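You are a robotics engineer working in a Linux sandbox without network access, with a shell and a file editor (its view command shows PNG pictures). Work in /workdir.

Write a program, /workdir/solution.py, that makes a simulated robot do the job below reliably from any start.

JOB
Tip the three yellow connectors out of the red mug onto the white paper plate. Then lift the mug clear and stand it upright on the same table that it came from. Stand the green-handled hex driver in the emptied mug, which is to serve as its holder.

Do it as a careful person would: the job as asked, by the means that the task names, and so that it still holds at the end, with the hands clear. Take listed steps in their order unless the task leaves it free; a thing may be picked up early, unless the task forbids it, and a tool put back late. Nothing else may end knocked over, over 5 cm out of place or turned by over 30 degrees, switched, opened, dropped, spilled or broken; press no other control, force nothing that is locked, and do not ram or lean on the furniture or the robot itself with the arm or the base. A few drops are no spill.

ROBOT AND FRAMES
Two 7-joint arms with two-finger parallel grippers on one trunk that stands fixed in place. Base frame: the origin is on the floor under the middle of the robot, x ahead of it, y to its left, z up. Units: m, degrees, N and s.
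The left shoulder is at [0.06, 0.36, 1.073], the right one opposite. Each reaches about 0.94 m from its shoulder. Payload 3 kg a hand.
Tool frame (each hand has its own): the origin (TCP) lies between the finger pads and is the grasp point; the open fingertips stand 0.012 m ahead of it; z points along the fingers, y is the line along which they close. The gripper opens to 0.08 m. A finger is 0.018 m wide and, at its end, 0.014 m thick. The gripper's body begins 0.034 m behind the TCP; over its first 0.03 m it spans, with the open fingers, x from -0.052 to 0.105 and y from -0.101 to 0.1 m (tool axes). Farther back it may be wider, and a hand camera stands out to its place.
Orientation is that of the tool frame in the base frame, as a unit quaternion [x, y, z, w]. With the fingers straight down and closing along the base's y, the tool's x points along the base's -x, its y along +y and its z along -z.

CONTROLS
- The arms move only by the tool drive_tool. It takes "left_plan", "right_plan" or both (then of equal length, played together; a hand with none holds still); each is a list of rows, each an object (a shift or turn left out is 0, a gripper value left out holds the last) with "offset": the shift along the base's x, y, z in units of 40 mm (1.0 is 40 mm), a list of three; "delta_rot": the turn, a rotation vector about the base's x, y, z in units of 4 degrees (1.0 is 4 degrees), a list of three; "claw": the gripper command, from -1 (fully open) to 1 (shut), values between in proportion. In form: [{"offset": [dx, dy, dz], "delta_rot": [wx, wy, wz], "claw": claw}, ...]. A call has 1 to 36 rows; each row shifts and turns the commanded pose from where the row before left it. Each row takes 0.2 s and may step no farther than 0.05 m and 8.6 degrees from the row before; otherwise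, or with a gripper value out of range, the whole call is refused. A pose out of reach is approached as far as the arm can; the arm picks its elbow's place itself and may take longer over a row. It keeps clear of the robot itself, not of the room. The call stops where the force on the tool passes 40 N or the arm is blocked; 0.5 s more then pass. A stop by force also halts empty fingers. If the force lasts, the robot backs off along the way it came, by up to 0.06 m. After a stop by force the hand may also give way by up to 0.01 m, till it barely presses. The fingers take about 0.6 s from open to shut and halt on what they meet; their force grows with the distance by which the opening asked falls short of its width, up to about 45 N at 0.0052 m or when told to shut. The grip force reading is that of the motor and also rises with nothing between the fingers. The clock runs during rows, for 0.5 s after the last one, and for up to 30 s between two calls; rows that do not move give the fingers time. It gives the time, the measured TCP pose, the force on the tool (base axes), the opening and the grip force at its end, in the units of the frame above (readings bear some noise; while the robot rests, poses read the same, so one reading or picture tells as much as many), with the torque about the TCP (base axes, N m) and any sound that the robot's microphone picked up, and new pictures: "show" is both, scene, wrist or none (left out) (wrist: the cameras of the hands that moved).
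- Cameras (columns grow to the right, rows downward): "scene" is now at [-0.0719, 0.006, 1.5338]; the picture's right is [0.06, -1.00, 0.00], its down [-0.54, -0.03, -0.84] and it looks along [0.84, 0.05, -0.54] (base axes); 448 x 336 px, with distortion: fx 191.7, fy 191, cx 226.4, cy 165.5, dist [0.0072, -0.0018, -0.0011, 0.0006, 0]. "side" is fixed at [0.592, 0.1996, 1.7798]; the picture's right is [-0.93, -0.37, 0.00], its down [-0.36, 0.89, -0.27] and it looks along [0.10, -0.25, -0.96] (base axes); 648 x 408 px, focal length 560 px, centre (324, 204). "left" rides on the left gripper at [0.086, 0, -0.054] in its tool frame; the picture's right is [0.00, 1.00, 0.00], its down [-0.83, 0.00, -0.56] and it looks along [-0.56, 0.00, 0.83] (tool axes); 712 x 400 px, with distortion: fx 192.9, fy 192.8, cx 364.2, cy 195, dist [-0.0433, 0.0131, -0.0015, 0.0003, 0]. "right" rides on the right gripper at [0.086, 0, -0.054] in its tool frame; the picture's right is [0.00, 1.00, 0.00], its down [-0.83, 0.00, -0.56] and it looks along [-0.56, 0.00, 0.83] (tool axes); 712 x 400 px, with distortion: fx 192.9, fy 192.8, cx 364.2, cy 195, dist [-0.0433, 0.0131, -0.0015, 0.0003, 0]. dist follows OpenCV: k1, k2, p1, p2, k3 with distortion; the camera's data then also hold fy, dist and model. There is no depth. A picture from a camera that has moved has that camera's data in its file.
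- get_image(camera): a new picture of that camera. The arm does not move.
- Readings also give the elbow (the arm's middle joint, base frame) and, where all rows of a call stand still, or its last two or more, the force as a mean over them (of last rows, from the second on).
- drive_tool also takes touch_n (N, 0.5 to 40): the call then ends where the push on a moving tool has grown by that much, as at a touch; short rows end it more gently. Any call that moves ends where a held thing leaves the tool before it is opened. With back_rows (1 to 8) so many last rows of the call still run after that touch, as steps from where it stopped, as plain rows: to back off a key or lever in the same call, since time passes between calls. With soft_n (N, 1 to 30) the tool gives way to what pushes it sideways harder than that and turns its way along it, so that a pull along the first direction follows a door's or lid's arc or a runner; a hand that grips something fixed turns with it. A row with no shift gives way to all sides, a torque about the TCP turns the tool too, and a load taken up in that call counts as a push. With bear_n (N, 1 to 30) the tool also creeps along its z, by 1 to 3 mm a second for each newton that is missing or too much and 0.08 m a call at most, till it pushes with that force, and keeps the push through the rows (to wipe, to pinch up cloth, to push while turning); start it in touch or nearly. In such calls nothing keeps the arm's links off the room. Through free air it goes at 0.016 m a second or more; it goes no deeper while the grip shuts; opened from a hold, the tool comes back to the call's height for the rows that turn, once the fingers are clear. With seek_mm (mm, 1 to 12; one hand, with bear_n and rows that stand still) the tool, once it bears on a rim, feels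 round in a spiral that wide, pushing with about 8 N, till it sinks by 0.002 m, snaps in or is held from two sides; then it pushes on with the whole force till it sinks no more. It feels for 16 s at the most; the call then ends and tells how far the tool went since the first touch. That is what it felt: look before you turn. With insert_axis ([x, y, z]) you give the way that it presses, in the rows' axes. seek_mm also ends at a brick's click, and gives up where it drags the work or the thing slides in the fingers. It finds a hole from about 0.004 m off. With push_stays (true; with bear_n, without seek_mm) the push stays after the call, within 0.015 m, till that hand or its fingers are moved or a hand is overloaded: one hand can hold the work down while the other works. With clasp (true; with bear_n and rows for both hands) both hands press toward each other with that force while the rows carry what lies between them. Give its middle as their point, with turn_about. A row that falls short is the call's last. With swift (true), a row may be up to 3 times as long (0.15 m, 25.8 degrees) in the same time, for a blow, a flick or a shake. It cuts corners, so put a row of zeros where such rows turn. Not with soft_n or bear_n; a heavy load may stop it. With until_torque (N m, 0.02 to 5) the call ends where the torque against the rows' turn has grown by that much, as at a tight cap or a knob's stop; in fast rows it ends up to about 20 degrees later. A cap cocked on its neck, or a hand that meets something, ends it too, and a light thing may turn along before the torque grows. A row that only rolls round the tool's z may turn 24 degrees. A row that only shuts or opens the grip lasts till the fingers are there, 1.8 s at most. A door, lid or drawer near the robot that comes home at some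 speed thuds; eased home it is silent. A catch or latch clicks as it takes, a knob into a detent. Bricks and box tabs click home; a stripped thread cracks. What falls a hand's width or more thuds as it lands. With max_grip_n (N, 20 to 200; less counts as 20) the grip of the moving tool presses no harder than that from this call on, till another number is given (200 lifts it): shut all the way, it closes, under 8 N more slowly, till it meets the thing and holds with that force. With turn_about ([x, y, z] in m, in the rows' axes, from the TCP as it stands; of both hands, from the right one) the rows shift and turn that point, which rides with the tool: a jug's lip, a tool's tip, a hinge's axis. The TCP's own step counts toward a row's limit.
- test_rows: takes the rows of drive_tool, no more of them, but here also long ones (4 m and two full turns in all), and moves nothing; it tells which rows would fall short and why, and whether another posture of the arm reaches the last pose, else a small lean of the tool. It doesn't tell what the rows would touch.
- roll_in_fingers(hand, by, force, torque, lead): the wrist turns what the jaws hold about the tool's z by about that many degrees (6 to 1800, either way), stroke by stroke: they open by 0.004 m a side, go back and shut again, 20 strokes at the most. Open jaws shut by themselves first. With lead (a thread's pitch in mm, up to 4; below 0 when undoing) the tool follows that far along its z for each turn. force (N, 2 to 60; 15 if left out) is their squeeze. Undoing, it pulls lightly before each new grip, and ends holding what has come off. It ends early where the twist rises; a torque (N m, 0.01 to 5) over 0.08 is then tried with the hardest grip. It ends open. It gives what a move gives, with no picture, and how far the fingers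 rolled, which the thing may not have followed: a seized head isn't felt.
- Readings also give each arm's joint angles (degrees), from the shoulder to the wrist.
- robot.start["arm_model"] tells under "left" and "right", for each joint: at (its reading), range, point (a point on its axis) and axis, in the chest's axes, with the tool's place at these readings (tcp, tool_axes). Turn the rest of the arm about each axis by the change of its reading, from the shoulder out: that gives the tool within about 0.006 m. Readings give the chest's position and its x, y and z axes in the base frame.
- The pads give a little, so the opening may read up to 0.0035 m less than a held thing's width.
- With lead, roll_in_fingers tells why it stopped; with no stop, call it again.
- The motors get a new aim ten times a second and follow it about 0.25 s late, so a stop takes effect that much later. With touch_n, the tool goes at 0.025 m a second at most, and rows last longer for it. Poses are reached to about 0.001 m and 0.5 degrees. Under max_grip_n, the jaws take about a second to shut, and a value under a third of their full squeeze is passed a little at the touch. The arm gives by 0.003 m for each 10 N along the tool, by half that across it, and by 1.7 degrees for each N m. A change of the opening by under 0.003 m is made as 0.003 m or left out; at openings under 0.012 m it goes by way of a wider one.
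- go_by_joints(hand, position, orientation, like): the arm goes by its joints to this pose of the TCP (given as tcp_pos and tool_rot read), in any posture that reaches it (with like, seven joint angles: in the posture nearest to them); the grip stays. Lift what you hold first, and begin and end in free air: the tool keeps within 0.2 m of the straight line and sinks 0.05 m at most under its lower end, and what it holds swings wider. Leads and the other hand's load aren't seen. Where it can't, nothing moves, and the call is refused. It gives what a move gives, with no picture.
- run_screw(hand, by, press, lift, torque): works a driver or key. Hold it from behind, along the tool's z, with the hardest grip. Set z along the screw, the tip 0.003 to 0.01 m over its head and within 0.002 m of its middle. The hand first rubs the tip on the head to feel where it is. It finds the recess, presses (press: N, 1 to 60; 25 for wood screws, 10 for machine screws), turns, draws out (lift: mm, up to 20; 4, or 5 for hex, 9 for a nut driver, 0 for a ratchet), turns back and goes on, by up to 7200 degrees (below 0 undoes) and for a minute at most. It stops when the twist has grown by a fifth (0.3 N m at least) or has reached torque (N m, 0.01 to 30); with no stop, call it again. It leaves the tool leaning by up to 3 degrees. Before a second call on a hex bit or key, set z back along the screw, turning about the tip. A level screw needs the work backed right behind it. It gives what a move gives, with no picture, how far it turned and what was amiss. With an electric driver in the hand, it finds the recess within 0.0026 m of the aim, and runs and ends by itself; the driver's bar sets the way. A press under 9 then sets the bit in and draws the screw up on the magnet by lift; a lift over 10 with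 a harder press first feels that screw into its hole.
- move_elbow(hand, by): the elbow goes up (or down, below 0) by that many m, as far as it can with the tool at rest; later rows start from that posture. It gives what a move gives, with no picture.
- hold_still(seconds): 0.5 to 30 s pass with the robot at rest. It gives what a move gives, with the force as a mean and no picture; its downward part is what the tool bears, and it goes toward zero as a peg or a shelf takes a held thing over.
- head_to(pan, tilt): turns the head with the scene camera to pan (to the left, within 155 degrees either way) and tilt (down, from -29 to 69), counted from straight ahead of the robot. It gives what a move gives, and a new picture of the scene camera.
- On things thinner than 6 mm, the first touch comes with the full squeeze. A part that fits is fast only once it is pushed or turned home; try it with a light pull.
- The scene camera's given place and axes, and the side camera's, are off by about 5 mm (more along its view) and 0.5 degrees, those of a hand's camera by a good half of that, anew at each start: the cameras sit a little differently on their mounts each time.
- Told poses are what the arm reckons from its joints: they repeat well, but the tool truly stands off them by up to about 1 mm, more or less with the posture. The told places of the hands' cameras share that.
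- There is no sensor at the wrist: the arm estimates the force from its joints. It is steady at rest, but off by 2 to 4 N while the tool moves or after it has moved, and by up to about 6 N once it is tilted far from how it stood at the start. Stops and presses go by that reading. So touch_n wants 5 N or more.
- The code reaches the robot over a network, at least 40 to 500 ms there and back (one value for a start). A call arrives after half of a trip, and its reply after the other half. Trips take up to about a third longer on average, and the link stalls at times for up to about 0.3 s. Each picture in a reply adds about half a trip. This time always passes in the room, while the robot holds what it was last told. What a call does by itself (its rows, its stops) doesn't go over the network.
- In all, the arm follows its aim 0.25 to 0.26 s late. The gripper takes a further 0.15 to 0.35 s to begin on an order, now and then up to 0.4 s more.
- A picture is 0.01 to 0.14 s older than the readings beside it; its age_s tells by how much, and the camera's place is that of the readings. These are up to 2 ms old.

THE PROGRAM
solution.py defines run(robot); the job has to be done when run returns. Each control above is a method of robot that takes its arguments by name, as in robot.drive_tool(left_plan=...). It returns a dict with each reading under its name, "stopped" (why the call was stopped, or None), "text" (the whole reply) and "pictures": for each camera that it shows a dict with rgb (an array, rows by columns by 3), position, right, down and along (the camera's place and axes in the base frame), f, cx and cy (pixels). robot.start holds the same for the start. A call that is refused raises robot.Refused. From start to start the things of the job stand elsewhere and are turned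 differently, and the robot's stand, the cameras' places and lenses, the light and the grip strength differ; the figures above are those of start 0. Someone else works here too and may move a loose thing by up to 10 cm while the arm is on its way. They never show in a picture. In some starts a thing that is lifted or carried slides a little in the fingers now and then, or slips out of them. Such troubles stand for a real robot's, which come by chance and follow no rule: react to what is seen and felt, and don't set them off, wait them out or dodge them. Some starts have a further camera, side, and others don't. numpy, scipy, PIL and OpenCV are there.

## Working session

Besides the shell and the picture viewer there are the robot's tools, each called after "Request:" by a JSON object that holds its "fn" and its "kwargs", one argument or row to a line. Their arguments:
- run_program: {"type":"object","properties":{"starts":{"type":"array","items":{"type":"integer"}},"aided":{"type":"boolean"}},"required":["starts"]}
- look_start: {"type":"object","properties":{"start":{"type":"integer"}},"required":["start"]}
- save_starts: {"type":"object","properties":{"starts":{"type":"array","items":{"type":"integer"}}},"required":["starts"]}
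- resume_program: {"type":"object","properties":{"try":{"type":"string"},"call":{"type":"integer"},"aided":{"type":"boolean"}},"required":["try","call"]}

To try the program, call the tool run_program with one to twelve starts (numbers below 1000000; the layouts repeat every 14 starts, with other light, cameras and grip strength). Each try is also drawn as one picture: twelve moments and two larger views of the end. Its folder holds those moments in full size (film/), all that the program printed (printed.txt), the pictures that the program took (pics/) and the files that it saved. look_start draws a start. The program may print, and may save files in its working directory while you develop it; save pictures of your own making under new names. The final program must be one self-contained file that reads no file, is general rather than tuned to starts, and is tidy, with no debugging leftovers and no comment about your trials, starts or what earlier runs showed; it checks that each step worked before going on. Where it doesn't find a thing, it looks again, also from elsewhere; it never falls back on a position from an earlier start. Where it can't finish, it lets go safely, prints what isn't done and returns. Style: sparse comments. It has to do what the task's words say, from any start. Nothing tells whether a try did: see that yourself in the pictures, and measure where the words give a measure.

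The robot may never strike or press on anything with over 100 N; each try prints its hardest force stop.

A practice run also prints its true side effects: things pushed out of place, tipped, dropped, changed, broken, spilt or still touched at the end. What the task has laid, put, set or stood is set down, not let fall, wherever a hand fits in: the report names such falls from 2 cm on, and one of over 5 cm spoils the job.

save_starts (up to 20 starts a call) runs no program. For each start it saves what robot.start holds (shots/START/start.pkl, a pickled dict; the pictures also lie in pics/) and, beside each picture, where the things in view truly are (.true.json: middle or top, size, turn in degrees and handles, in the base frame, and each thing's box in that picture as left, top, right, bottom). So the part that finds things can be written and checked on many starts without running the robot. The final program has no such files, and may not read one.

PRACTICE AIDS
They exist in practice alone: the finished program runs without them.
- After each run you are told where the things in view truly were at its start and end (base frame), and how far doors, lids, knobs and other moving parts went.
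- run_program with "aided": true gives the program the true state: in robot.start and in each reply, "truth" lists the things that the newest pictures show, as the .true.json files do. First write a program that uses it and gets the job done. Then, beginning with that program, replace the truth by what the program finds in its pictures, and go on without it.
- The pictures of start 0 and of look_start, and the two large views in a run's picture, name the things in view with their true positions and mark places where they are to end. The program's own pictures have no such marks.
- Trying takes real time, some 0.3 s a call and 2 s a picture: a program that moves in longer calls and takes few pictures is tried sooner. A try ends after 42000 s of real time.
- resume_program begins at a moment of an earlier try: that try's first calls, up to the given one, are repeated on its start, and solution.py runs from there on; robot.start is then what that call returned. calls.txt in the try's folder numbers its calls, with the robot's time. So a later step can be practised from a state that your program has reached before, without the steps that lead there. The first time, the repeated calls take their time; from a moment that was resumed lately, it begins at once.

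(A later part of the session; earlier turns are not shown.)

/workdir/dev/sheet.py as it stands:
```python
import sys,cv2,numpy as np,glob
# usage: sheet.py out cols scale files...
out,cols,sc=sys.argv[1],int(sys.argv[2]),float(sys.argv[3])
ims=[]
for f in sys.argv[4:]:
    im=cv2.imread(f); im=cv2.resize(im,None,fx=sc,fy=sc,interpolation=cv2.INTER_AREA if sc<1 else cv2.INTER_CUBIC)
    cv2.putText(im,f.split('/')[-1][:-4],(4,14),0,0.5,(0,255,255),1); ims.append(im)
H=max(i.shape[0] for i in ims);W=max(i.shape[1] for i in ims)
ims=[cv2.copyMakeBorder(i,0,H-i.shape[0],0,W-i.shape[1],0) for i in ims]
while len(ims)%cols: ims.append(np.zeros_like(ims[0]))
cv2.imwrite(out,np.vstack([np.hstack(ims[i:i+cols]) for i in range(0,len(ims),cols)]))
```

```bash
cd /workdir && for s in 224 227 228 229 230 232; do echo == $s; awk '{printf "%s:%s:%s ", $1,$2,substr($4,1,1)}' runs/054_start$s/calls.txt | cut -c1-1300; echo; done; cat dev/pic_at.py; for b in 011 013 015 021 025 039 040 041 045 047 052 054; do echo -n "$b: "; n=0; t=0; for d in runs/${b}_*; do t=$((t+1)); grep -q "slipped" $d/printed.txt && { n=$((n+1)); echo -n "${d##*start} "; }; done; echo " => $n/$t"; done
```

```text
== 224
1:0.4:g 2:0.6:g 3:5.0:d 4:5.1:t 5:6.3:d 6:12.0:d 7:12.1:g 8:13.1:d 9:14.7:d 10:14.8:g 11:16.3:d 12:16.3:g 13:18.2:d 14:18.3:g 15:19.3:d 16:19.4:g 17:20.9:d 18:22.3:d 19:22.3:g 20:26.2:d 21:26.2:g 22:30.3:d 23:30.3:g 24:33.2:d 25:33.2:g 26:35.1:d 27:35.2:g 28:38.3:d 29:38.3:g 30:41.2:d 31:41.2:g 32:42.5:d 33:42.5:g 34:45.7:d 35:45.8:g 36:48.8:d 37:48.8:g 38:51.8:d 39:51.8:g 40:53.6:d 41:53.7:g 42:56.0:d 43:56.0:g 44:57.5:d 45:59.9:d 46:61.0:d 47:63.0:d 48:68.7:d 49:71.0:d 50:72.2:d 51:72.2:g 52:72.4:g 53:75.5:d 54:75.5:g 55:78.4:d 56:80.7:d 57:80.8:g 58:81.0:g 59:81.1:g 60:83.6:d 61:84.4:d 62:86.9:d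 63:87.0:g 64:90.4:d 65:90.5:g 66:92.5:t 67:95.3:d 68:96.4:d 69:97.9:d 70:98.0:g 71:98.8:d 72:101.2:d 73:101.2:g 74:103.4:d 75:103.5:g 76:104.8:d 77:104.9:g 78:107.4:d 79:108.6:d 80:110.0:d 81:112.3:d 82:113.0:d 83:113.1:g 84:116.0:d 85:118.1:d 86:119.5:d 87:119.5:g 88:119.7:g 89:120.7:d 90:123.3:d 91:123.3:g 92:126.8:d 93:126.8:g 94:128.9:t 95:131.7:d 96:133.0:d 97:134.5:d 98:134.6:g 99:135.5:d 100:137.8:d 101:137.8:g 102:139.9:d 103:140.0:g 104:141.3:d 105:141.4:g 106:143.7:d 107:144.9:d 108:146.2:d 109:151.8:d 110:151.9:g 111:153.2:d 112:153.2:g 113:156.4:d 114:156.5:g 115:158.7:d 116:161.3:d 117:162.4:d 118:164.4:d 119:165.5:d 120:166.8:d 121:172.0:d 122:172.0:g 123:172.2:g 

== 227
1:0.4:g 2:0.8:g 3:5.3:d 4:5.5:t 5:6.8:d 6:12.9:d 7:13.1:g 8:14.3:d 9:16.0:d 10:16.2:g 11:17.9:d 12:18.1:g 13:20.3:d 14:20.5:g 15:21.7:d 16:21.9:g 17:23.6:d 18:25.1:d 19:25.3:g 20:29.0:d 21:29.4:g 22:33.7:d 23:33.9:g 24:37.4:d 25:37.6:g 26:39.6:d 27:39.8:g 28:43.1:d 29:43.2:g 30:46.3:d 31:46.5:g 32:48.0:d 33:48.2:g 34:51.7:d 35:51.9:g 36:55.5:d 37:55.7:g 38:58.0:d 39:58.2:g 40:61.8:d 41:62.0:g 42:63.6:d 43:66.3:d 44:67.6:d 45:69.7:d 46:75.6:d 47:78.1:d 48:79.6:d 49:79.8:g 50:80.2:g 51:83.5:d 52:83.7:g 53:86.7:d 54:88.8:d 55:89.0:g 56:89.4:g 57:89.8:g 58:92.3:d 59:93.2:d 60:95.9:d 61:96.1:g 62:99.8:d 63:100.0:g 64:102.4:t 65:105.3:d 66:106.8:d 67:112.2:d 68:112.4:g 69:113.5:d 70:116.0:d 71:116.2:g 72:118.4:d 73:118.6:g 74:120.2:d 75:120.4:g 76:123.0:d 77:124.4:d 78:125.9:d 79:127.7:d 80:128.7:d 81:128.8:g 82:132.0:d 83:137.1:d 84:138.6:d 85:138.8:g 86:139.1:g 87:140.2:d 88:142.9:d 89:143.1:g 90:146.8:d 91:147.0:g 92:149.8:t 93:152.8:d 94:154.1:d 95:159.3:d 96:159.5:g 97:160.6:d 98:163.1:d 99:163.3:g 100:165.5:d 101:165.7:g 102:167.3:d 103:167.5:g 104:170.1:d 105:171.4:d 106:173.1:d 107:177.0:d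 108:177.2:g 109:178.6:d 110:178.8:g 111:182.2:d 112:182.4:g 113:184.9:d 114:187.4:d 115:188.9:d 116:191.0:d 117:192.1:d 118:193.4:d 119:198.7:d 120:198.9:g 121:199.2:g 

== 228
1:0.4:g 2:0.7:g 3:5.7:d 4:5.8:t 5:7.0:d 6:13.2:d 7:13.3:g 8:14.4:d 9:16.0:d 10:16.1:g 11:17.6:d 12:17.7:g 13:19.8:d 14:19.9:g 15:21.0:d 16:21.1:g 17:22.5:d 18:23.9:d 19:24.0:g 20:25.8:d 21:27.0:d 22:29.0:d 23:34.6:d 24:36.9:d 25:38.0:d 26:38.1:g 27:38.4:g 28:41.0:d 29:41.1:t 30:42.3:d 31:48.1:d 32:48.2:g 33:49.4:d 34:51.0:d 35:51.1:g 36:52.7:d 37:52.8:g 38:54.8:d 39:54.9:g 40:56.0:d 41:56.1:g 42:57.6:d 43:59.0:d 44:59.1:g 45:61.9:d 46:62.7:d 47:62.8:g 48:64.5:d 49:69.2:d 50:71.5:d 51:72.9:d 52:73.0:g 53:73.3:g 54:75.9:d 55:76.0:t 56:77.4:d 57:82.6:d 58:82.7:g 59:83.9:d 60:85.5:d 61:85.6:g 62:87.2:d 63:87.3:g 64:89.4:d 65:89.5:g 66:90.6:d 67:90.7:g 68:92.2:d 69:93.6:d 70:93.7:g 71:96.6:d 72:96.7:g 73:100.8:d 74:100.9:g 75:104.3:d 76:104.4:g 77:106.1:d 78:106.2:g 79:109.2:d 80:109.3:g 81:112.2:d 82:112.3:g 83:113.5:d 84:113.7:g 85:117.0:d 86:117.0:g 87:120.4:d 88:120.5:g 89:123.1:d 90:123.2:g 91:127.2:d 92:127.3:g 93:128.8:d 94:131.1:d 95:132.3:d 96:134.3:d 97:135.1:d 98:136.7:d 99:142.3:d 100:144.7:d 101:146.1:d 102:146.2:g 103:146.4:g 104:149.7:d 105:149.8:g 106:152.9:d 107:155.5:d 108:155.6:g 109:155.9:g 110:156.1:g 111:158.9:d 112:159.7:d 113:162.3:d 114:162.4:g 115:166.0:d 116:166.1:g 117:167.8:t 118:170.4:d 119:171.6:d 120:173.8:d 121:173.9:g 122:174.9:d 123:177.3:d 124:177.4

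== 229
1:0.4:g 2:0.6:g 3:5.1:d 4:5.2:t 5:6.4:d 6:12.6:d 7:12.7:g 8:13.8:d 9:15.3:d 10:15.4:g 11:17.1:d 12:17.2:g 13:19.1:d 14:19.2:g 15:20.3:d 16:20.4:g 17:21.9:d 18:23.3:d 19:23.4:g 20:26.4:d 21:27.2:d 22:27.3:g 23:29.0:d 24:33.6:d 25:35.8:d 26:37.4:d 27:37.5:g 28:37.7:g 29:40.5:d 30:40.6:t 31:41.8:d 32:47.0:d 33:47.1:g 34:48.2:d 35:49.8:d 36:49.9:g 37:51.5:d 38:51.5:g 39:53.6:d 40:53.7:g 41:54.7:d 42:54.8:g 43:56.3:d 44:57.7:d 45:57.8:g 46:60.3:d 47:61.1:d 48:61.2:g 49:63.0:d 50:67.3:d 51:69.5:d 52:71.0:d 53:71.0:g 54:71.2:g 55:74.0:d 56:74.1:t 57:75.3:d 58:79.7:d 59:79.8:g 60:81.0:d 61:82.5:d 62:82.6:g 63:84.2:d 64:84.3:g 65:86.2:d 66:86.3:g 67:87.3:d 68:87.4:g 69:88.9:d 70:90.3:d 71:90.4:g 72:93.5:d 73:93.6:g 74:97.5:d 75:97.6:g 76:101.2:d 77:101.3:g 78:103.0:d 79:103.1:g 80:106.0:d 81:106.1:g 82:109.2:d 83:109.3:g 84:110.6:d 85:110.6:g 86:113.9:d 87:114.0:g 88:117.3:d 89:117.4:g 90:120.3:d 91:120.4:g 92:124.9:d 93:125.0:g 94:126.5:d 95:129.0:d 96:130.2:d 97:132.2:d 98:133.0:d 99:134.6:d 100:140.2:d 101:142.6:d 102:143.8:d 103:143.9:g 104:144.1:g 105:147.4:d 106:147.5:g 107:150.4:d 108:152.4:d 109:152.5:g 110:152.8:g 111:153.0:g 112:154.9:d 113:155.7:d 114:158.4:d 115:158.4:g 116:162.0:d 117:162.0:g 118:163.9:t 119:166.5:d 120:167.9:d 121:170.1:d 122:170.1:g 123:171.1:d 124:173.4:d 

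== 230
1:0.4:g 2:0.6:g 3:4.8:d 4:4.9:t 5:6.0:d 6:12.0:d 7:12.1:g 8:13.2:d 9:14.8:d 10:14.9:g 11:16.4:d 12:16.4:g 13:18.4:d 14:18.5:g 15:19.5:d 16:19.6:g 17:21.0:d 18:22.5:d 19:22.5:g 20:26.1:d 21:26.1:g 22:30.2:d 23:30.3:g 24:33.6:d 25:33.6:g 26:35.6:d 27:35.7:g 28:38.8:d 29:38.9:g 30:41.8:d 31:41.8:g 32:43.1:d 33:43.1:g 34:46.5:d 35:46.6:g 36:49.8:d 37:49.9:g 38:51.9:d 39:52.0:g 40:55.5:d 41:55.5:g 42:56.9:d 43:58.8:d 44:59.9:d 45:61.9:d 46:67.7:d 47:69.8:d 48:71.0:d 49:71.0:g 50:71.2:g 51:74.3:d 52:74.4:g 53:77.3:d 54:79.4:d 55:79.4:g 56:79.7:g 57:79.8:g 58:82.0:d 59:82.8:d 60:85.4:d 61:85.5:g 62:88.9:d 63:89.0:g 64:90.5:t 65:93.3:d 66:94.5:d 67:96.2:d 68:96.2:g 69:97.1:d 70:99.5:d 71:99.6:g 72:101.7:d 73:101.8:g 74:103.2:d 75:103.2:g 76:105.7:d 77:106.8:d 78:108.6:d 79:110.3:d 80:111.1:d 81:111.1:g 82:113.8:d 83:116.0:d 84:117.5:d 85:117.6:g 86:117.8:g 87:118.8:d 88:121.3:d 89:121.4:g 90:124.9:d 91:124.9:g 92:126.4:t 93:129.2:d 94:130.4:d 95:133.1:d 96:133.2:g 97:134.0:d 98:136.4:d 99:136.5:g 100:138.6:d 101:138.6:g 102:140.0:d 103:140.1:g 104:142.6:d 105:143.9:d 106:145.3:d 107:152.3:d 108:152.3:g 109:153.7:d 110:153.7:g 111:156.9:d 112:157.0:g 113:159.3:d 114:161.3:d 115:162.5:d 116:164.4:d 117:165.4:d 118:166.6:d 119:171.7:d 120:171.8:g 121:171.9:g 

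== 232
1:0.4:g 2:0.8:g 3:6.0:d 4:6.2:t 5:7.5:d 6:13.6:d 7:13.8:g 8:15.1:d 9:16.9:d 10:17.1:g 11:18.7:d 12:18.9:g 13:21.0:d 14:21.2:g 15:22.4:d 16:22.6:g 17:24.4:d 18:25.9:d 19:26.1:g 20:29.8:d 21:30.0:g 22:34.3:d 23:34.5:g 24:38.1:d 25:38.3:g 26:40.6:d 27:40.8:g 28:43.9:d 29:44.0:g 30:47.3:d 31:47.4:g 32:49.0:d 33:49.1:g 34:52.6:d 35:52.8:g 36:56.2:d 37:56.5:g 38:58.9:d 39:59.0:g 40:62.8:d 41:62.9:g 42:64.6:d 43:67.2:d 44:68.5:d 45:70.6:d 46:76.5:d 47:79.0:d 48:80.3:d 49:80.5:g 50:80.8:g 51:84.3:d 52:84.5:g 53:87.8:d 54:89.7:d 55:89.9:g 56:90.3:g 57:90.7:g 58:92.9:d 59:93.8:d 60:96.3:d 61:96.5:g 62:100.2:d 63:100.4:g 64:102.4:t 65:105.3:d 66:106.6:d 67:108.9:d 68:109.1:g 69:110.2:d 70:112.6:d 71:112.9:g 72:115.2:d 73:115.3:g 74:116.9:d 75:117.1:g 76:119.7:d 77:121.0:d 78:122.5:d 79:124.5:d 80:125.4:d 81:125.6:g 82:128.5:d 83:131.4:d 84:133.2:d 85:133.4:g 86:133.8:g 87:134.9:d 88:137.4:d 89:137.6:g 90:141.2:d 91:141.4:g 92:142.9:t 93:145.8:d 94:147.1:d 95:148.7:d 96:148.9:g 97:150.0:d 98:152.5:d 99:152.7:g 100:155.0:d 101:155.1:g 102:156.7:d 103:156.9:g 104:159.6:d 105:160.9:d 106:162.4:d 107:168.5:d 108:168.7:g 109:170.2:d 110:170.4:g 111:173.8:d 112:174.0:g 113:176.4:d 114:179.0:d 115:180.3:d 116:182.4:d 117:183.5:d 118:184.8:d 119:190.1:d 120:190.3:g 121:190.6:g 

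import sys,glob,re
def pic(run,call,hand='right'):
    L=[l.split() for l in open(f'runs/{run}/calls.txt')]
    n=sum(1 for l in L[:call] if l[-1]=='get_image')
    P=sorted(p for p in glob.glob(f'runs/{run}/pics/*.png') if not p.split('/')[-1].startswith('000'))
    return P[n-1]
if __name__=='__main__':
    print(' '.join(pic(a.split(':')[0],int(a.split(':')[1])) for a in sys.argv[1:]))
011:  => 0/8
013: 123  => 1/8
015: 124 132 135  => 3/12
021: 132 135 137 138 144 145  => 6/12
025: 137 149 151 153  => 4/12
039:  => 0/12
040: 162 169  => 2/12
041: 186 187  => 2/12
045:  => 0/12
047: 200 201  => 2/12
052: 213 214 215 218  => 4/12
054: 224 227 228 229 230 232  => 6/12
```

```bash
cd /workdir && cp dev/solution_047.py solution.py && cat dev/probe.py >> solution.py && diff <(sed -n '/# The driver/,/# Running/p' dev/solution_047.py) <(sed -n '/# The driver/,/# Running/p' dev/solution_054.py) && echo "driver code same"
```

```text
driver code same
```

Request:
{"fn": "run_program", "kwargs": {
  "starts": [224,227,229,230,214],
  "aided": true
}}

```text
start 224: the program ran to its end; ended at 200 s after 144 calls; force stops 0; side effects: none; picture: runs/055_start224/film.png
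truly, at the start (base frame, m): mug middle [0.692, 0.07, 0.787], turned 180.0 degrees; paper plate middle [0.712, -0.14, 0.749], turned -76.0 degrees; power connector middle [0.696, 0.062, 0.751], turned 0.0 degrees; power connector middle [0.724, 0.062, 0.751], turned 0.0 degrees; power connector middle [0.71, 0.085, 0.751], turned 0.0 degrees; second window-side table top top [0.975, 0.413, 0.74], turned -88.0 degrees; hex driver middle [0.811, 0.21, 0.748], turned -59.0 degrees
truly, at the end (base frame, m): mug middle [0.693, 0.069, 0.787], turned -179.0 degrees; paper plate middle [0.712, -0.14, 0.749], turned -76.0 degrees; power connector middle [0.693, -0.162, 0.753], turned -150.0 degrees; power connector middle [0.704, -0.151, 0.749], turned -15.0 degrees; power connector middle [0.68, -0.141, 0.749], turned 0.0 degrees; second window-side table top top [0.975, 0.413, 0.74], turned -88.0 degrees; hex driver middle [0.711, 0.054, 0.82], turned 90.0 degrees; tool pouch middle [0.937, 0.023, 0.791], turned 90.0 degrees
Setback: the driver is not where it was
Setback: it slipped out of the fingers

start 227: the program ran to its end; ended at 146 s after 92 calls; force stops 0; side effects: none; picture: runs/055_start227/film.png
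truly, at the start (base frame, m): mug middle [0.642, 0.07, 0.787], turned 180.0 degrees; paper plate middle [0.664, -0.185, 0.749], turned 85.0 degrees; power connector middle [0.646, 0.062, 0.751], turned 0.0 degrees; power connector middle [0.674, 0.062, 0.751], turned 0.0 degrees; power connector middle [0.66, 0.085, 0.751], turned 0.0 degrees; second window-side table top top [0.925, 0.413, 0.74], turned -88.0 degrees; hex driver middle [0.813, 0.389, 0.748], turned 129.0 degrees
truly, at the end (base frame, m): mug middle [0.644, 0.071, 0.787], turned 180.0 degrees; paper plate middle [0.664, -0.185, 0.749], turned 85.0 degrees; power connector middle [0.675, -0.178, 0.749], turned 87.0 degrees; power connector middle [0.653, -0.2, 0.749], turned 76.0 degrees; power connector middle [0.642, -0.221, 0.749], turned 77.0 degrees; second window-side table top top [0.925, 0.413, 0.74], turned -88.0 degrees; hex driver middle [0.662, 0.056, 0.82], turned 90.0 degrees; tool pouch middle [0.887, 0.023, 0.791], turned 90.0 degrees

start 229: the program ran to its end; ended at 138 s after 96 calls; force stops 0; side effects: none; picture: runs/055_start229/film.png
truly, at the start (base frame, m): mug middle [0.642, -0.03, 0.787], turned 180.0 degrees; paper plate middle [0.669, -0.229, 0.749], turned 95.0 degrees; power connector middle [0.646, -0.038, 0.751], turned 0.0 degrees; power connector middle [0.674, -0.038, 0.751], turned 0.0 degrees; second window-side table top top [0.925, 0.313, 0.74], turned -88.0 degrees; hex driver middle [0.621, 0.374, 0.748], turned -4.0 degrees; slim can middle [0.782, 0.466, 0.807], turned 55.0 degrees; slim can middle [0.876, 0.541, 0.807], turned 13.0 degrees
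truly, at the end (base frame, m): mug middle [0.641, -0.03, 0.787], turned -178.0 degrees; paper plate middle [0.669, -0.229, 0.749], turned 95.0 degrees; power connector middle [0.659, -0.256, 0.749], turned -156.0 degrees; power connector middle [0.683, -0.251, 0.753], turned -140.0 degrees; power connector middle [0.661, -0.201, 0.749], turned -35.0 degrees; second window-side table top top [0.925, 0.313, 0.74], turned -88.0 degrees; hex driver middle [0.66, -0.044, 0.82], turned 91.0 degrees; tool pouch middle [0.887, -0.077, 0.791], turned 90.0 degrees

start 230: the program ran to its end; ended at 205 s after 150 calls; force stops 0; side effects: none; picture: runs/055_start230/film.png
truly, at the start (base frame, m): mug middle [0.642, 0.02, 0.787], turned 180.0 degrees; paper plate middle [0.685, -0.198, 0.749], turned 99.0 degrees; power connector middle [0.646, 0.012, 0.751], turned 0.0 degrees; power connector middle [0.674, 0.012, 0.751], turned 0.0 degrees; power connector middle [0.66, 0.035, 0.751], turned 0.0 degrees; second window-side table top top [0.925, 0.363, 0.74], turned -88.0 degrees; hex driver middle [0.608, 0.324, 0.748], turned -62.0 degrees
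truly, at the end (base frame, m): mug middle [0.64, 0.022, 0.787], turned 179.0 degrees; paper plate middle [0.685, -0.198, 0.749], turned 99.0 degrees; power connector middle [0.648, -0.229, 0.749], turned 50.0 degrees; power connector middle [0.678, -0.229, 0.749], turned 13.0 degrees; power connector middle [0.695, -0.182, 0.749], turned -39.0 degrees; second window-side table top top [0.925, 0.363, 0.74], turned -88.0 degrees; hex driver middle [0.659, 0.006, 0.82], turned 90.0 degrees; tool pouch middle [0.887, -0.027, 0.791], turned 90.0 degrees
Setback: it slipped out of the fingers
Setback: it slipped out of the fingers

start 214: the program ran to its end; ended at 274 s after 169 calls; force stops 0; side effects: none; picture: runs/055_start214/film.png
truly, at the start (base frame, m): mug middle [0.642, 0.02, 0.787], turned 180.0 degrees; paper plate middle [0.669, -0.264, 0.749], turned 69.0 degrees; power connector middle [0.646, 0.012, 0.751], turned 0.0 degrees; power connector middle [0.674, 0.012, 0.751], turned 0.0 degrees; power connector middle [0.66, 0.035, 0.751], turned 0.0 degrees; second window-side table top top [0.925, 0.363, 0.74], turned -88.0 degrees; hex driver middle [0.659, 0.316, 0.748], turned -4.0 degrees
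truly, at the end (base frame, m): mug middle [0.638, 0.022, 0.787], turned 179.0 degrees; paper plate middle [0.669, -0.264, 0.749], turned 69.0 degrees; power connector middle [0.654, -0.323, 0.749], turned 46.0 degrees; power connector middle [0.673, -0.243, 0.753], turned 73.0 degrees; power connector middle [0.658, -0.265, 0.749], turned 22.0 degrees; second window-side table top top [0.925, 0.363, 0.74], turned -88.0 degrees; hex driver middle [0.655, 0.007, 0.82], turned 92.0 degrees; tool pouch middle [0.887, -0.027, 0.791], turned 90.0 degrees
Setback: the driver is not where it was
Setback: it slipped out of the fingers
Setback: it slipped out of the fingers
```

```bash
cd /workdir && cp dev/solution_054.py solution.py && md5sum solution.py && python3 dev/sheet.py view/a.png 2 1 $(python3 dev/pic_at.py 054_start229:19 054_start229:22 054_start229:45 054_start229:48 054_start228:44 054_start228:47 052_start214:19 052_start214:22)
```

```text
7809a638c3b20aa8a6ba75eb038926e6  solution.py
```

View /workdir/view/a.png

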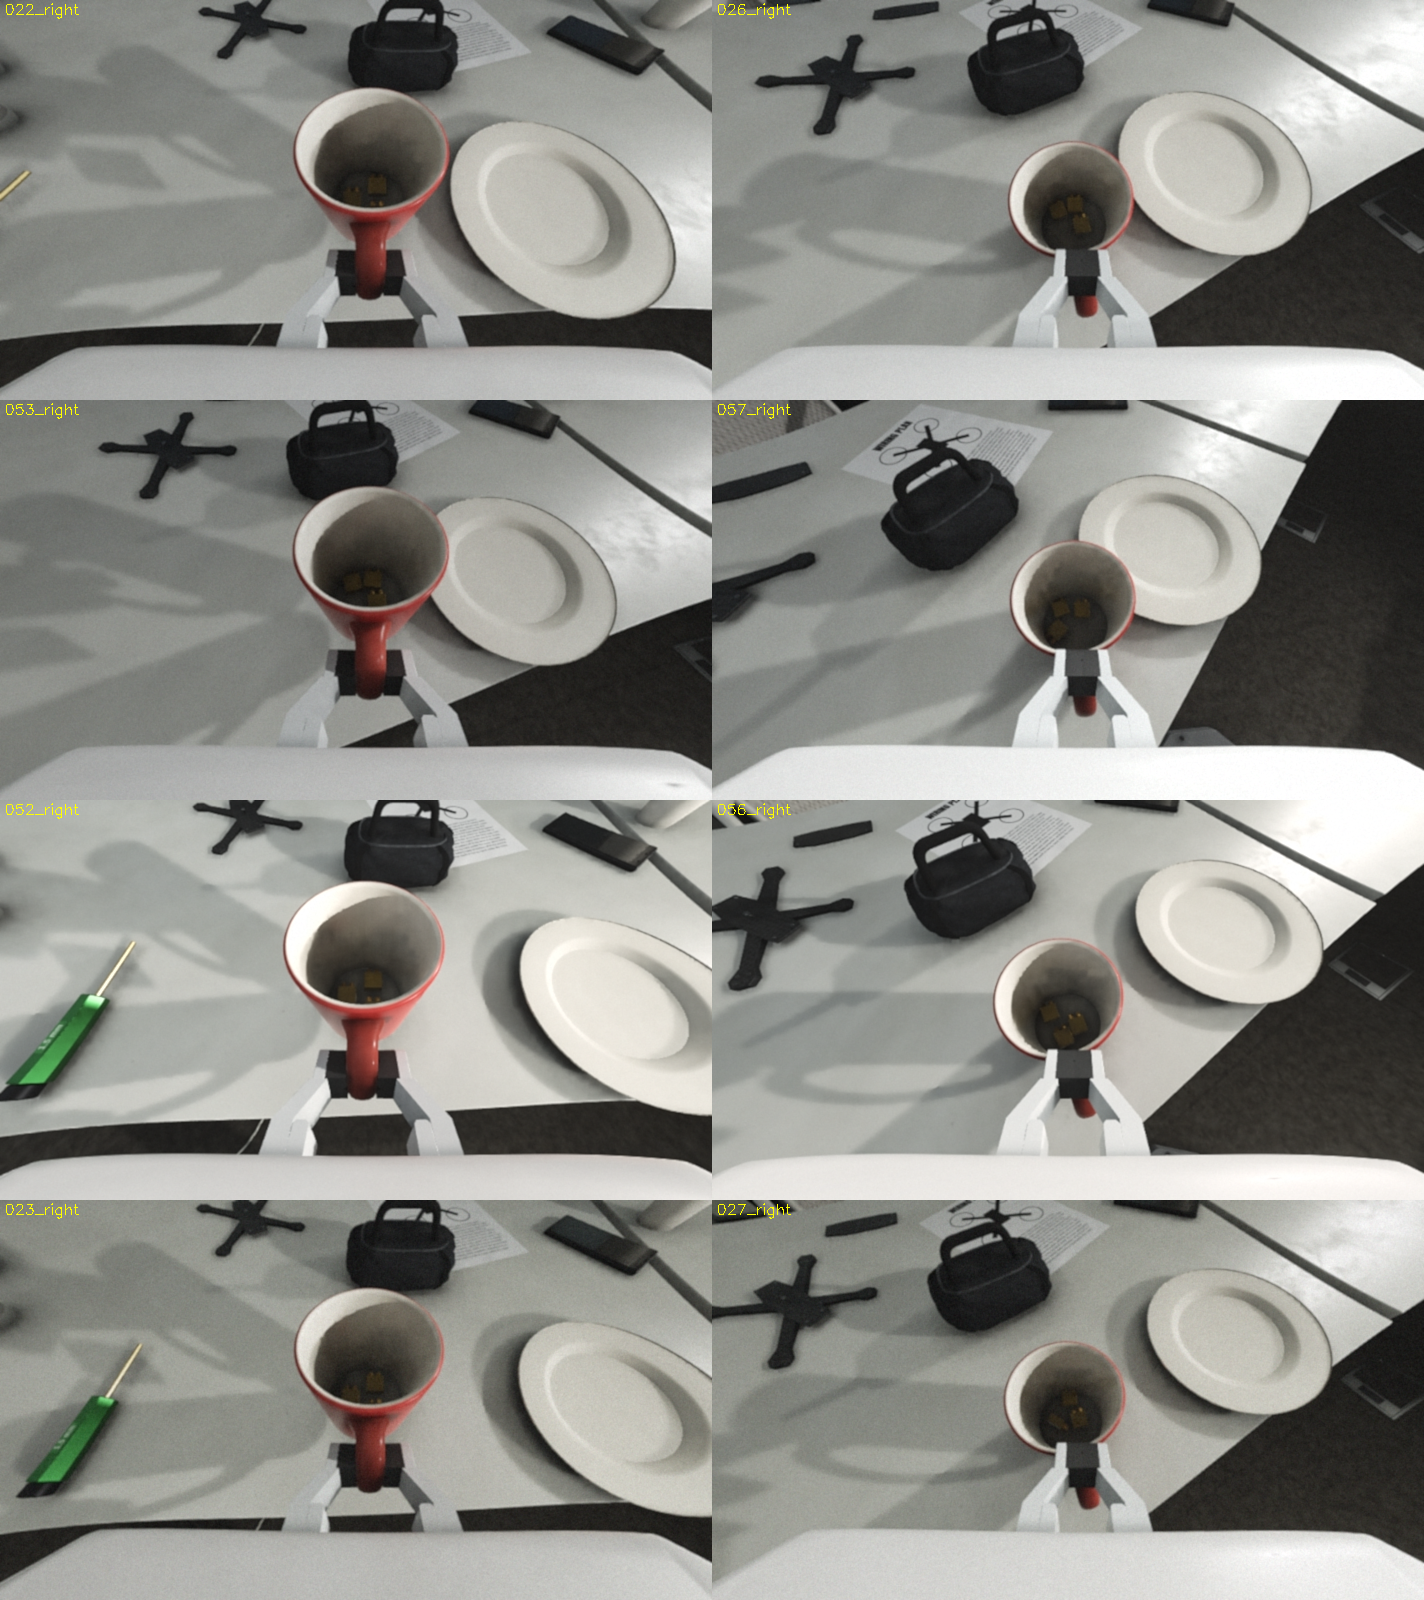

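Request:
{"fn": "run_program", "kwargs": {
  "starts": [236,237,238,239,240,241,242,243,244,245,246,247]
}}

```text
start 236: the program ran to its end; ended at 193 s after 93 calls; force stops 0; side effects: none; picture: runs/056_start236/film.png
truly, at the start (base frame, m): mug middle [0.642, -0.03, 0.787], turned 180.0 degrees; paper plate middle [0.7, -0.296, 0.749], turned -90.0 degrees; power connector middle [0.646, -0.038, 0.751], turned 0.0 degrees; power connector middle [0.674, -0.038, 0.751], turned 0.0 degrees; power connector middle [0.66, -0.015, 0.751], turned 0.0 degrees; second window-side table top top [0.925, 0.313, 0.74], turned -88.0 degrees; hex driver middle [0.837, 0.125, 0.748], turned 43.0 degrees; slim can middle [0.782, 0.466, 0.807], turned 55.0 degrees
truly, at the end (base frame, m): mug middle [0.639, -0.03, 0.787], turned -177.0 degrees; paper plate middle [0.7, -0.296, 0.749], turned -90.0 degrees; power connector middle [0.725, -0.312, 0.749], turned 60.0 degrees; power connector middle [0.708, -0.304, 0.749], turned 52.0 degrees; power connector middle [0.687, -0.324, 0.749], turned 70.0 degrees; second window-side table top top [0.925, 0.313, 0.74], turned -88.0 degrees; hex driver middle [0.658, -0.045, 0.82], turned 93.0 degrees; tool pouch middle [0.887, -0.077, 0.791], turned 90.0 degrees

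start 237: the program ran to its end; ended at 251 s after 161 calls; force stops 0; side effects: none; picture: runs/056_start237/film.png
truly, at the start (base frame, m): mug middle [0.642, 0.02, 0.787], turned 180.0 degrees; paper plate middle [0.678, -0.297, 0.749], turned 165.0 degrees; power connector middle [0.646, 0.012, 0.751], turned 0.0 degrees; power connector middle [0.674, 0.012, 0.751], turned 0.0 degrees; power connector middle [0.66, 0.035, 0.751], turned 0.0 degrees; second window-side table top top [0.925, 0.363, 0.74], turned -88.0 degrees; hex driver middle [0.742, 0.219, 0.748], turned 40.0 degrees; slim can middle [0.782, 0.516, 0.807], turned 55.0 degrees
truly, at the end (base frame, m): mug middle [0.64, 0.02, 0.787], turned -179.0 degrees; paper plate middle [0.678, -0.297, 0.749], turned 165.0 degrees; power connector middle [0.648, -0.306, 0.749], turned -90.0 degrees; power connector middle [0.703, -0.285, 0.749], turned 16.0 degrees; power connector middle [0.673, -0.289, 0.753], turned -68.0 degrees; second window-side table top top [0.925, 0.363, 0.74], turned -88.0 degrees; hex driver middle [0.659, 0.005, 0.82], turned 91.0 degrees; tool pouch middle [0.887, -0.027, 0.791], turned 90.0 degrees
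Setback: the driver does not show in the fingers
Setback: it slipped out of the fingers

start 238: the program ran to its end; ended at 143 s after 97 calls; force stops 0; side effects: none; picture: runs/056_start238/film.png
truly, at the start (base frame, m): mug middle [0.692, 0.07, 0.787], turned 180.0 degrees; paper plate middle [0.712, -0.14, 0.749], turned -76.0 degrees; power connector middle [0.696, 0.062, 0.751], turned 0.0 degrees; power connector middle [0.724, 0.062, 0.751], turned 0.0 degrees; power connector middle [0.71, 0.085, 0.751], turned 0.0 degrees; second window-side table top top [0.975, 0.413, 0.74], turned -88.0 degrees; hex driver middle [0.811, 0.21, 0.748], turned -59.0 degrees
truly, at the end (base frame, m): mug middle [0.691, 0.07, 0.787], turned 178.0 degrees; paper plate middle [0.712, -0.14, 0.749], turned -76.0 degrees; power connector middle [0.7, -0.133, 0.749], turned -142.0 degrees; power connector middle [0.729, -0.122, 0.749], turned 54.0 degrees; power connector middle [0.694, -0.201, 0.749], turned -19.0 degrees; second window-side table top top [0.975, 0.413, 0.74], turned -88.0 degrees; hex driver middle [0.708, 0.054, 0.82], turned 90.0 degrees; tool pouch middle [0.937, 0.023, 0.791], turned 90.0 degrees

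start 239: the program ran to its end; ended at 396 s after 238 calls; force stops 0; side effects: none; picture: runs/056_start239/film.png
truly, at the start (base frame, m): mug middle [0.642, -0.03, 0.787], turned 180.0 degrees; paper plate middle [0.735, -0.366, 0.749], turned 95.0 degrees; power connector middle [0.646, -0.038, 0.751], turned 0.0 degrees; power connector middle [0.674, -0.038, 0.751], turned 0.0 degrees; power connector middle [0.66, -0.015, 0.751], turned 0.0 degrees; second window-side table top top [0.925, 0.313, 0.74], turned -88.0 degrees; hex driver middle [0.762, 0.095, 0.748], turned 143.0 degrees
truly, at the end (base frame, m): mug middle [0.634, -0.031, 0.787], turned -179.0 degrees; paper plate middle [0.735, -0.366, 0.749], turned 95.0 degrees; power connector middle [0.712, -0.383, 0.749], turned 141.0 degrees; power connector middle [0.747, -0.342, 0.749], turned -136.0 degrees; power connector middle [0.744, -0.363, 0.753], turned 60.0 degrees; second window-side table top top [0.925, 0.313, 0.74], turned -88.0 degrees; hex driver middle [0.653, -0.046, 0.82], turned 88.0 degrees; tool pouch middle [0.887, -0.077, 0.791], turned 90.0 degrees
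Setback: it slipped out of the fingers
Setback: the mug has slid in the fingers
Setback: the driver is not where it was
Setback: it slipped out of the fingers
Setback: the hand met something above the driver

start 240: the program ran to its end; ended at 191 s after 98 calls; force stops 0; side effects: none; picture: runs/056_start240/film.png
truly, at the start (base frame, m): mug middle [0.642, 0.02, 0.787], turned 180.0 degrees; paper plate middle [0.676, -0.209, 0.749], turned 0.0 degrees; power connector middle [0.646, 0.012, 0.751], turned 0.0 degrees; power connector middle [0.674, 0.012, 0.751], turned 0.0 degrees; power connector middle [0.66, 0.035, 0.751], turned 0.0 degrees; second window-side table top top [0.925, 0.363, 0.74], turned -88.0 degrees; hex driver middle [0.818, 0.191, 0.748], turned 125.0 degrees
truly, at the end (base frame, m): mug middle [0.643, 0.019, 0.787], turned -179.0 degrees; paper plate middle [0.676, -0.209, 0.749], turned -1.0 degrees; power connector middle [0.674, -0.202, 0.753], turned 26.0 degrees; power connector middle [0.682, -0.233, 0.749], turned -138.0 degrees; power connector middle [0.68, -0.187, 0.753], turned 57.0 degrees; second window-side table top top [0.925, 0.363, 0.74], turned -88.0 degrees; hex driver middle [0.66, 0.004, 0.82], turned 94.0 degrees; tool pouch middle [0.887, -0.027, 0.791], turned 90.0 degrees

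start 241: the program ran to its end; ended at 164 s after 95 calls; force stops 0; side effects: none; picture: runs/056_start241/film.png
truly, at the start (base frame, m): mug middle [0.642, 0.07, 0.787], turned 180.0 degrees; paper plate middle [0.664, -0.185, 0.749], turned 85.0 degrees; power connector middle [0.646, 0.062, 0.751], turned 0.0 degrees; power connector middle [0.674, 0.062, 0.751], turned 0.0 degrees; power connector middle [0.66, 0.085, 0.751], turned 0.0 degrees; second window-side table top top [0.925, 0.413, 0.74], turned -88.0 degrees; hex driver middle [0.813, 0.389, 0.748], turned 129.0 degrees
truly, at the end (base frame, m): mug middle [0.64, 0.068, 0.787], turned -177.0 degrees; paper plate middle [0.664, -0.185, 0.749], turned 85.0 degrees; power connector middle [0.637, -0.203, 0.749], turned 68.0 degrees; power connector middle [0.663, -0.185, 0.753], turned 38.0 degrees; power connector middle [0.638, -0.209, 0.758], turned 80.0 degrees; second window-side table top top [0.925, 0.413, 0.74], turned -88.0 degrees; hex driver middle [0.659, 0.054, 0.82], turned 92.0 degrees; tool pouch middle [0.887, 0.023, 0.791], turned 90.0 degrees

start 242: the program ran to its end; ended at 165 s after 93 calls; force stops 0; side effects: none; picture: runs/056_start242/film.png
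truly, at the start (base frame, m): mug middle [0.642, 0.02, 0.787], turned 180.0 degrees; paper plate middle [0.669, -0.264, 0.749], turned 69.0 degrees; power connector middle [0.646, 0.012, 0.751], turned 0.0 degrees; power connector middle [0.674, 0.012, 0.751], turned 0.0 degrees; power connector middle [0.66, 0.035, 0.751], turned 0.0 degrees; second window-side table top top [0.925, 0.363, 0.74], turned -88.0 degrees; hex driver middle [0.659, 0.316, 0.748], turned -4.0 degrees; slim can middle [0.782, 0.516, 0.807], turned 55.0 degrees
truly, at the end (base frame, m): mug middle [0.642, 0.021, 0.787], turned 179.0 degrees; paper plate middle [0.669, -0.264, 0.749], turned 69.0 degrees; power connector middle [0.692, -0.24, 0.753], turned -94.0 degrees; power connector middle [0.669, -0.293, 0.753], turned -113.0 degrees; power connector middle [0.642, -0.317, 0.749], turned 46.0 degrees; second window-side table top top [0.925, 0.363, 0.74], turned -88.0 degrees; hex driver middle [0.66, 0.005, 0.82], turned 88.0 degrees; tool pouch middle [0.887, -0.027, 0.791], turned 90.0 degrees

start 243: the program ran to its end; ended at 236 s after 143 calls; force stops 0; side effects: none; picture: runs/056_start243/film.png
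truly, at the start (base frame, m): mug middle [0.642, -0.03, 0.787], turned 180.0 degrees; paper plate middle [0.669, -0.229, 0.749], turned 95.0 degrees; power connector middle [0.646, -0.038, 0.751], turned 0.0 degrees; power connector middle [0.674, -0.038, 0.751], turned 0.0 degrees; power connector middle [0.66, -0.015, 0.751], turned 0.0 degrees; second window-side table top top [0.925, 0.313, 0.74], turned -88.0 degrees; hex driver middle [0.621, 0.374, 0.748], turned -4.0 degrees; slim can middle [0.782, 0.466, 0.807], turned 55.0 degrees
truly, at the end (base frame, m): mug middle [0.642, -0.032, 0.787], turned -180.0 degrees; paper plate middle [0.669, -0.229, 0.749], turned 95.0 degrees; power connector middle [0.643, -0.222, 0.749], turned 80.0 degrees; power connector middle [0.69, -0.223, 0.753], turned 83.0 degrees; power connector middle [0.647, -0.276, 0.749], turned 65.0 degrees; second window-side table top top [0.925, 0.313, 0.74], turned -88.0 degrees; hex driver middle [0.661, -0.047, 0.82], turned 88.0 degrees; tool pouch middle [0.887, -0.077, 0.791], turned 90.0 degrees
Setback: the driver is not where it was
Setback: it slipped out of the fingers

start 244: the program ran to its end; ended at 662 s after 368 calls; force stops 0; side effects: none; picture: runs/056_start244/film.png
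truly, at the start (base frame, m): mug middle [0.642, 0.02, 0.787], turned 180.0 degrees; paper plate middle [0.685, -0.198, 0.749], turned 99.0 degrees; power connector middle [0.646, 0.012, 0.751], turned 0.0 degrees; power connector middle [0.674, 0.012, 0.751], turned 0.0 degrees; power connector middle [0.66, 0.035, 0.751], turned 0.0 degrees; second window-side table top top [0.925, 0.363, 0.74], turned -88.0 degrees; hex driver middle [0.608, 0.324, 0.748], turned -62.0 degrees; slim can middle [0.782, 0.516, 0.807], turned 55.0 degrees; tool pouch middle [0.887, -0.027, 0.791], turned 90.0 degrees
truly, at the end (base frame, m): mug middle [0.643, 0.02, 0.787], turned -179.0 degrees; paper plate middle [0.685, -0.198, 0.749], turned 99.0 degrees; power connector middle [0.659, -0.204, 0.749], turned 5.0 degrees; power connector middle [0.711, -0.191, 0.749], turned 52.0 degrees; power connector middle [0.68, -0.213, 0.753], turned 151.0 degrees; second window-side table top top [0.925, 0.363, 0.74], turned -88.0 degrees; hex driver middle [0.698, 0.311, 0.748], turned -64.0 degrees; slim can middle [0.782, 0.516, 0.807], turned 55.0 degrees
Setback: the mug is not where it was
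Setback: the mug is not where it was
Setback: the mug is not where it was
Setback: the mug is not where it was
Setback: the mug is not where it was
Setback: the mug is not where it was
Setback: the mug is not where it was
Setback: the mug is not where it was
Setback: the mug is not where it was
Setback: the mug is not where it was
Not done: standing the driver in the mug.

start 245: the program ran to its end; ended at 167 s after 93 calls; force stops 0; side effects: none; picture: runs/056_start245/film.png
truly, at the start (base frame, m): mug middle [0.642, 0.02, 0.787], turned 180.0 degrees; paper plate middle [0.68, -0.243, 0.749], turned -83.0 degrees; power connector middle [0.646, 0.012, 0.751], turned 0.0 degrees; power connector middle [0.674, 0.012, 0.751], turned 0.0 degrees; power connector middle [0.66, 0.035, 0.751], turned 0.0 degrees; second window-side table top top [0.925, 0.363, 0.74], turned -88.0 degrees; hex driver middle [0.754, 0.215, 0.748], turned -124.0 degrees
truly, at the end (base frame, m): mug middle [0.641, 0.018, 0.787], turned -180.0 degrees; paper plate middle [0.68, -0.243, 0.749], turned -83.0 degrees; power connector middle [0.658, -0.238, 0.749], turned 75.0 degrees; power connector middle [0.677, -0.243, 0.749], turned 79.0 degrees; power connector middle [0.692, -0.281, 0.749], turned 126.0 degrees; second window-side table top top [0.925, 0.363, 0.74], turned -88.0 degrees; hex driver middle [0.658, 0.003, 0.82], turned 90.0 degrees; tool pouch middle [0.887, -0.027, 0.791], turned 90.0 degrees

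start 246: the program ran to its end; ended at 183 s after 113 calls; force stops 0; side effects: none; picture: runs/056_start246/film.png
truly, at the start (base frame, m): mug middle [0.642, 0.02, 0.787], turned 180.0 degrees; paper plate middle [0.674, -0.313, 0.749], turned 176.0 degrees; power connector middle [0.646, 0.012, 0.751], turned 0.0 degrees; power connector middle [0.674, 0.012, 0.751], turned 0.0 degrees; power connector middle [0.66, 0.035, 0.751], turned 0.0 degrees; second window-side table top top [0.925, 0.363, 0.74], turned -88.0 degrees; hex driver middle [0.751, 0.114, 0.748], turned -91.0 degrees
truly, at the end (base frame, m): mug middle [0.633, 0.015, 0.787], turned -180.0 degrees; paper plate middle [0.674, -0.313, 0.749], turned 176.0 degrees; power connector middle [0.664, -0.302, 0.753], turned -92.0 degrees; power connector middle [0.697, -0.317, 0.749], turned 15.0 degrees; power connector middle [0.66, -0.364, 0.753], turned 11.0 degrees; second window-side table top top [0.925, 0.363, 0.74], turned -88.0 degrees; hex driver middle [0.65, 0.0, 0.82], turned 91.0 degrees; tool pouch middle [0.887, -0.027, 0.791], turned 90.0 degrees
Setback: the driver is not where it was

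start 247: the program ran to its end; ended at 217 s after 115 calls; force stops 0; side effects: none; picture: runs/056_start247/film.png
truly, at the start (base frame, m): mug middle [0.642, 0.07, 0.787], turned 180.0 degrees; paper plate middle [0.662, -0.206, 0.749], turned 4.0 degrees; power connector middle [0.646, 0.062, 0.751], turned 0.0 degrees; power connector middle [0.674, 0.062, 0.751], turned 0.0 degrees; power connector middle [0.66, 0.085, 0.751], turned 0.0 degrees; second window-side table top top [0.925, 0.413, 0.74], turned -88.0 degrees; hex driver middle [0.79, 0.397, 0.748], turned 42.0 degrees
truly, at the end (base frame, m): mug middle [0.642, 0.068, 0.787], turned -179.0 degrees; paper plate middle [0.662, -0.206, 0.749], turned 3.0 degrees; power connector middle [0.656, -0.218, 0.749], turned -117.0 degrees; power connector middle [0.674, -0.236, 0.749], turned -40.0 degrees; power connector middle [0.674, -0.179, 0.749], turned -18.0 degrees; second window-side table top top [0.925, 0.413, 0.74], turned -88.0 degrees; hex driver middle [0.66, 0.053, 0.82], turned 90.0 degrees; tool pouch middle [0.887, 0.023, 0.791], turned 90.0 degrees
Setback: the driver is not where it was
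```

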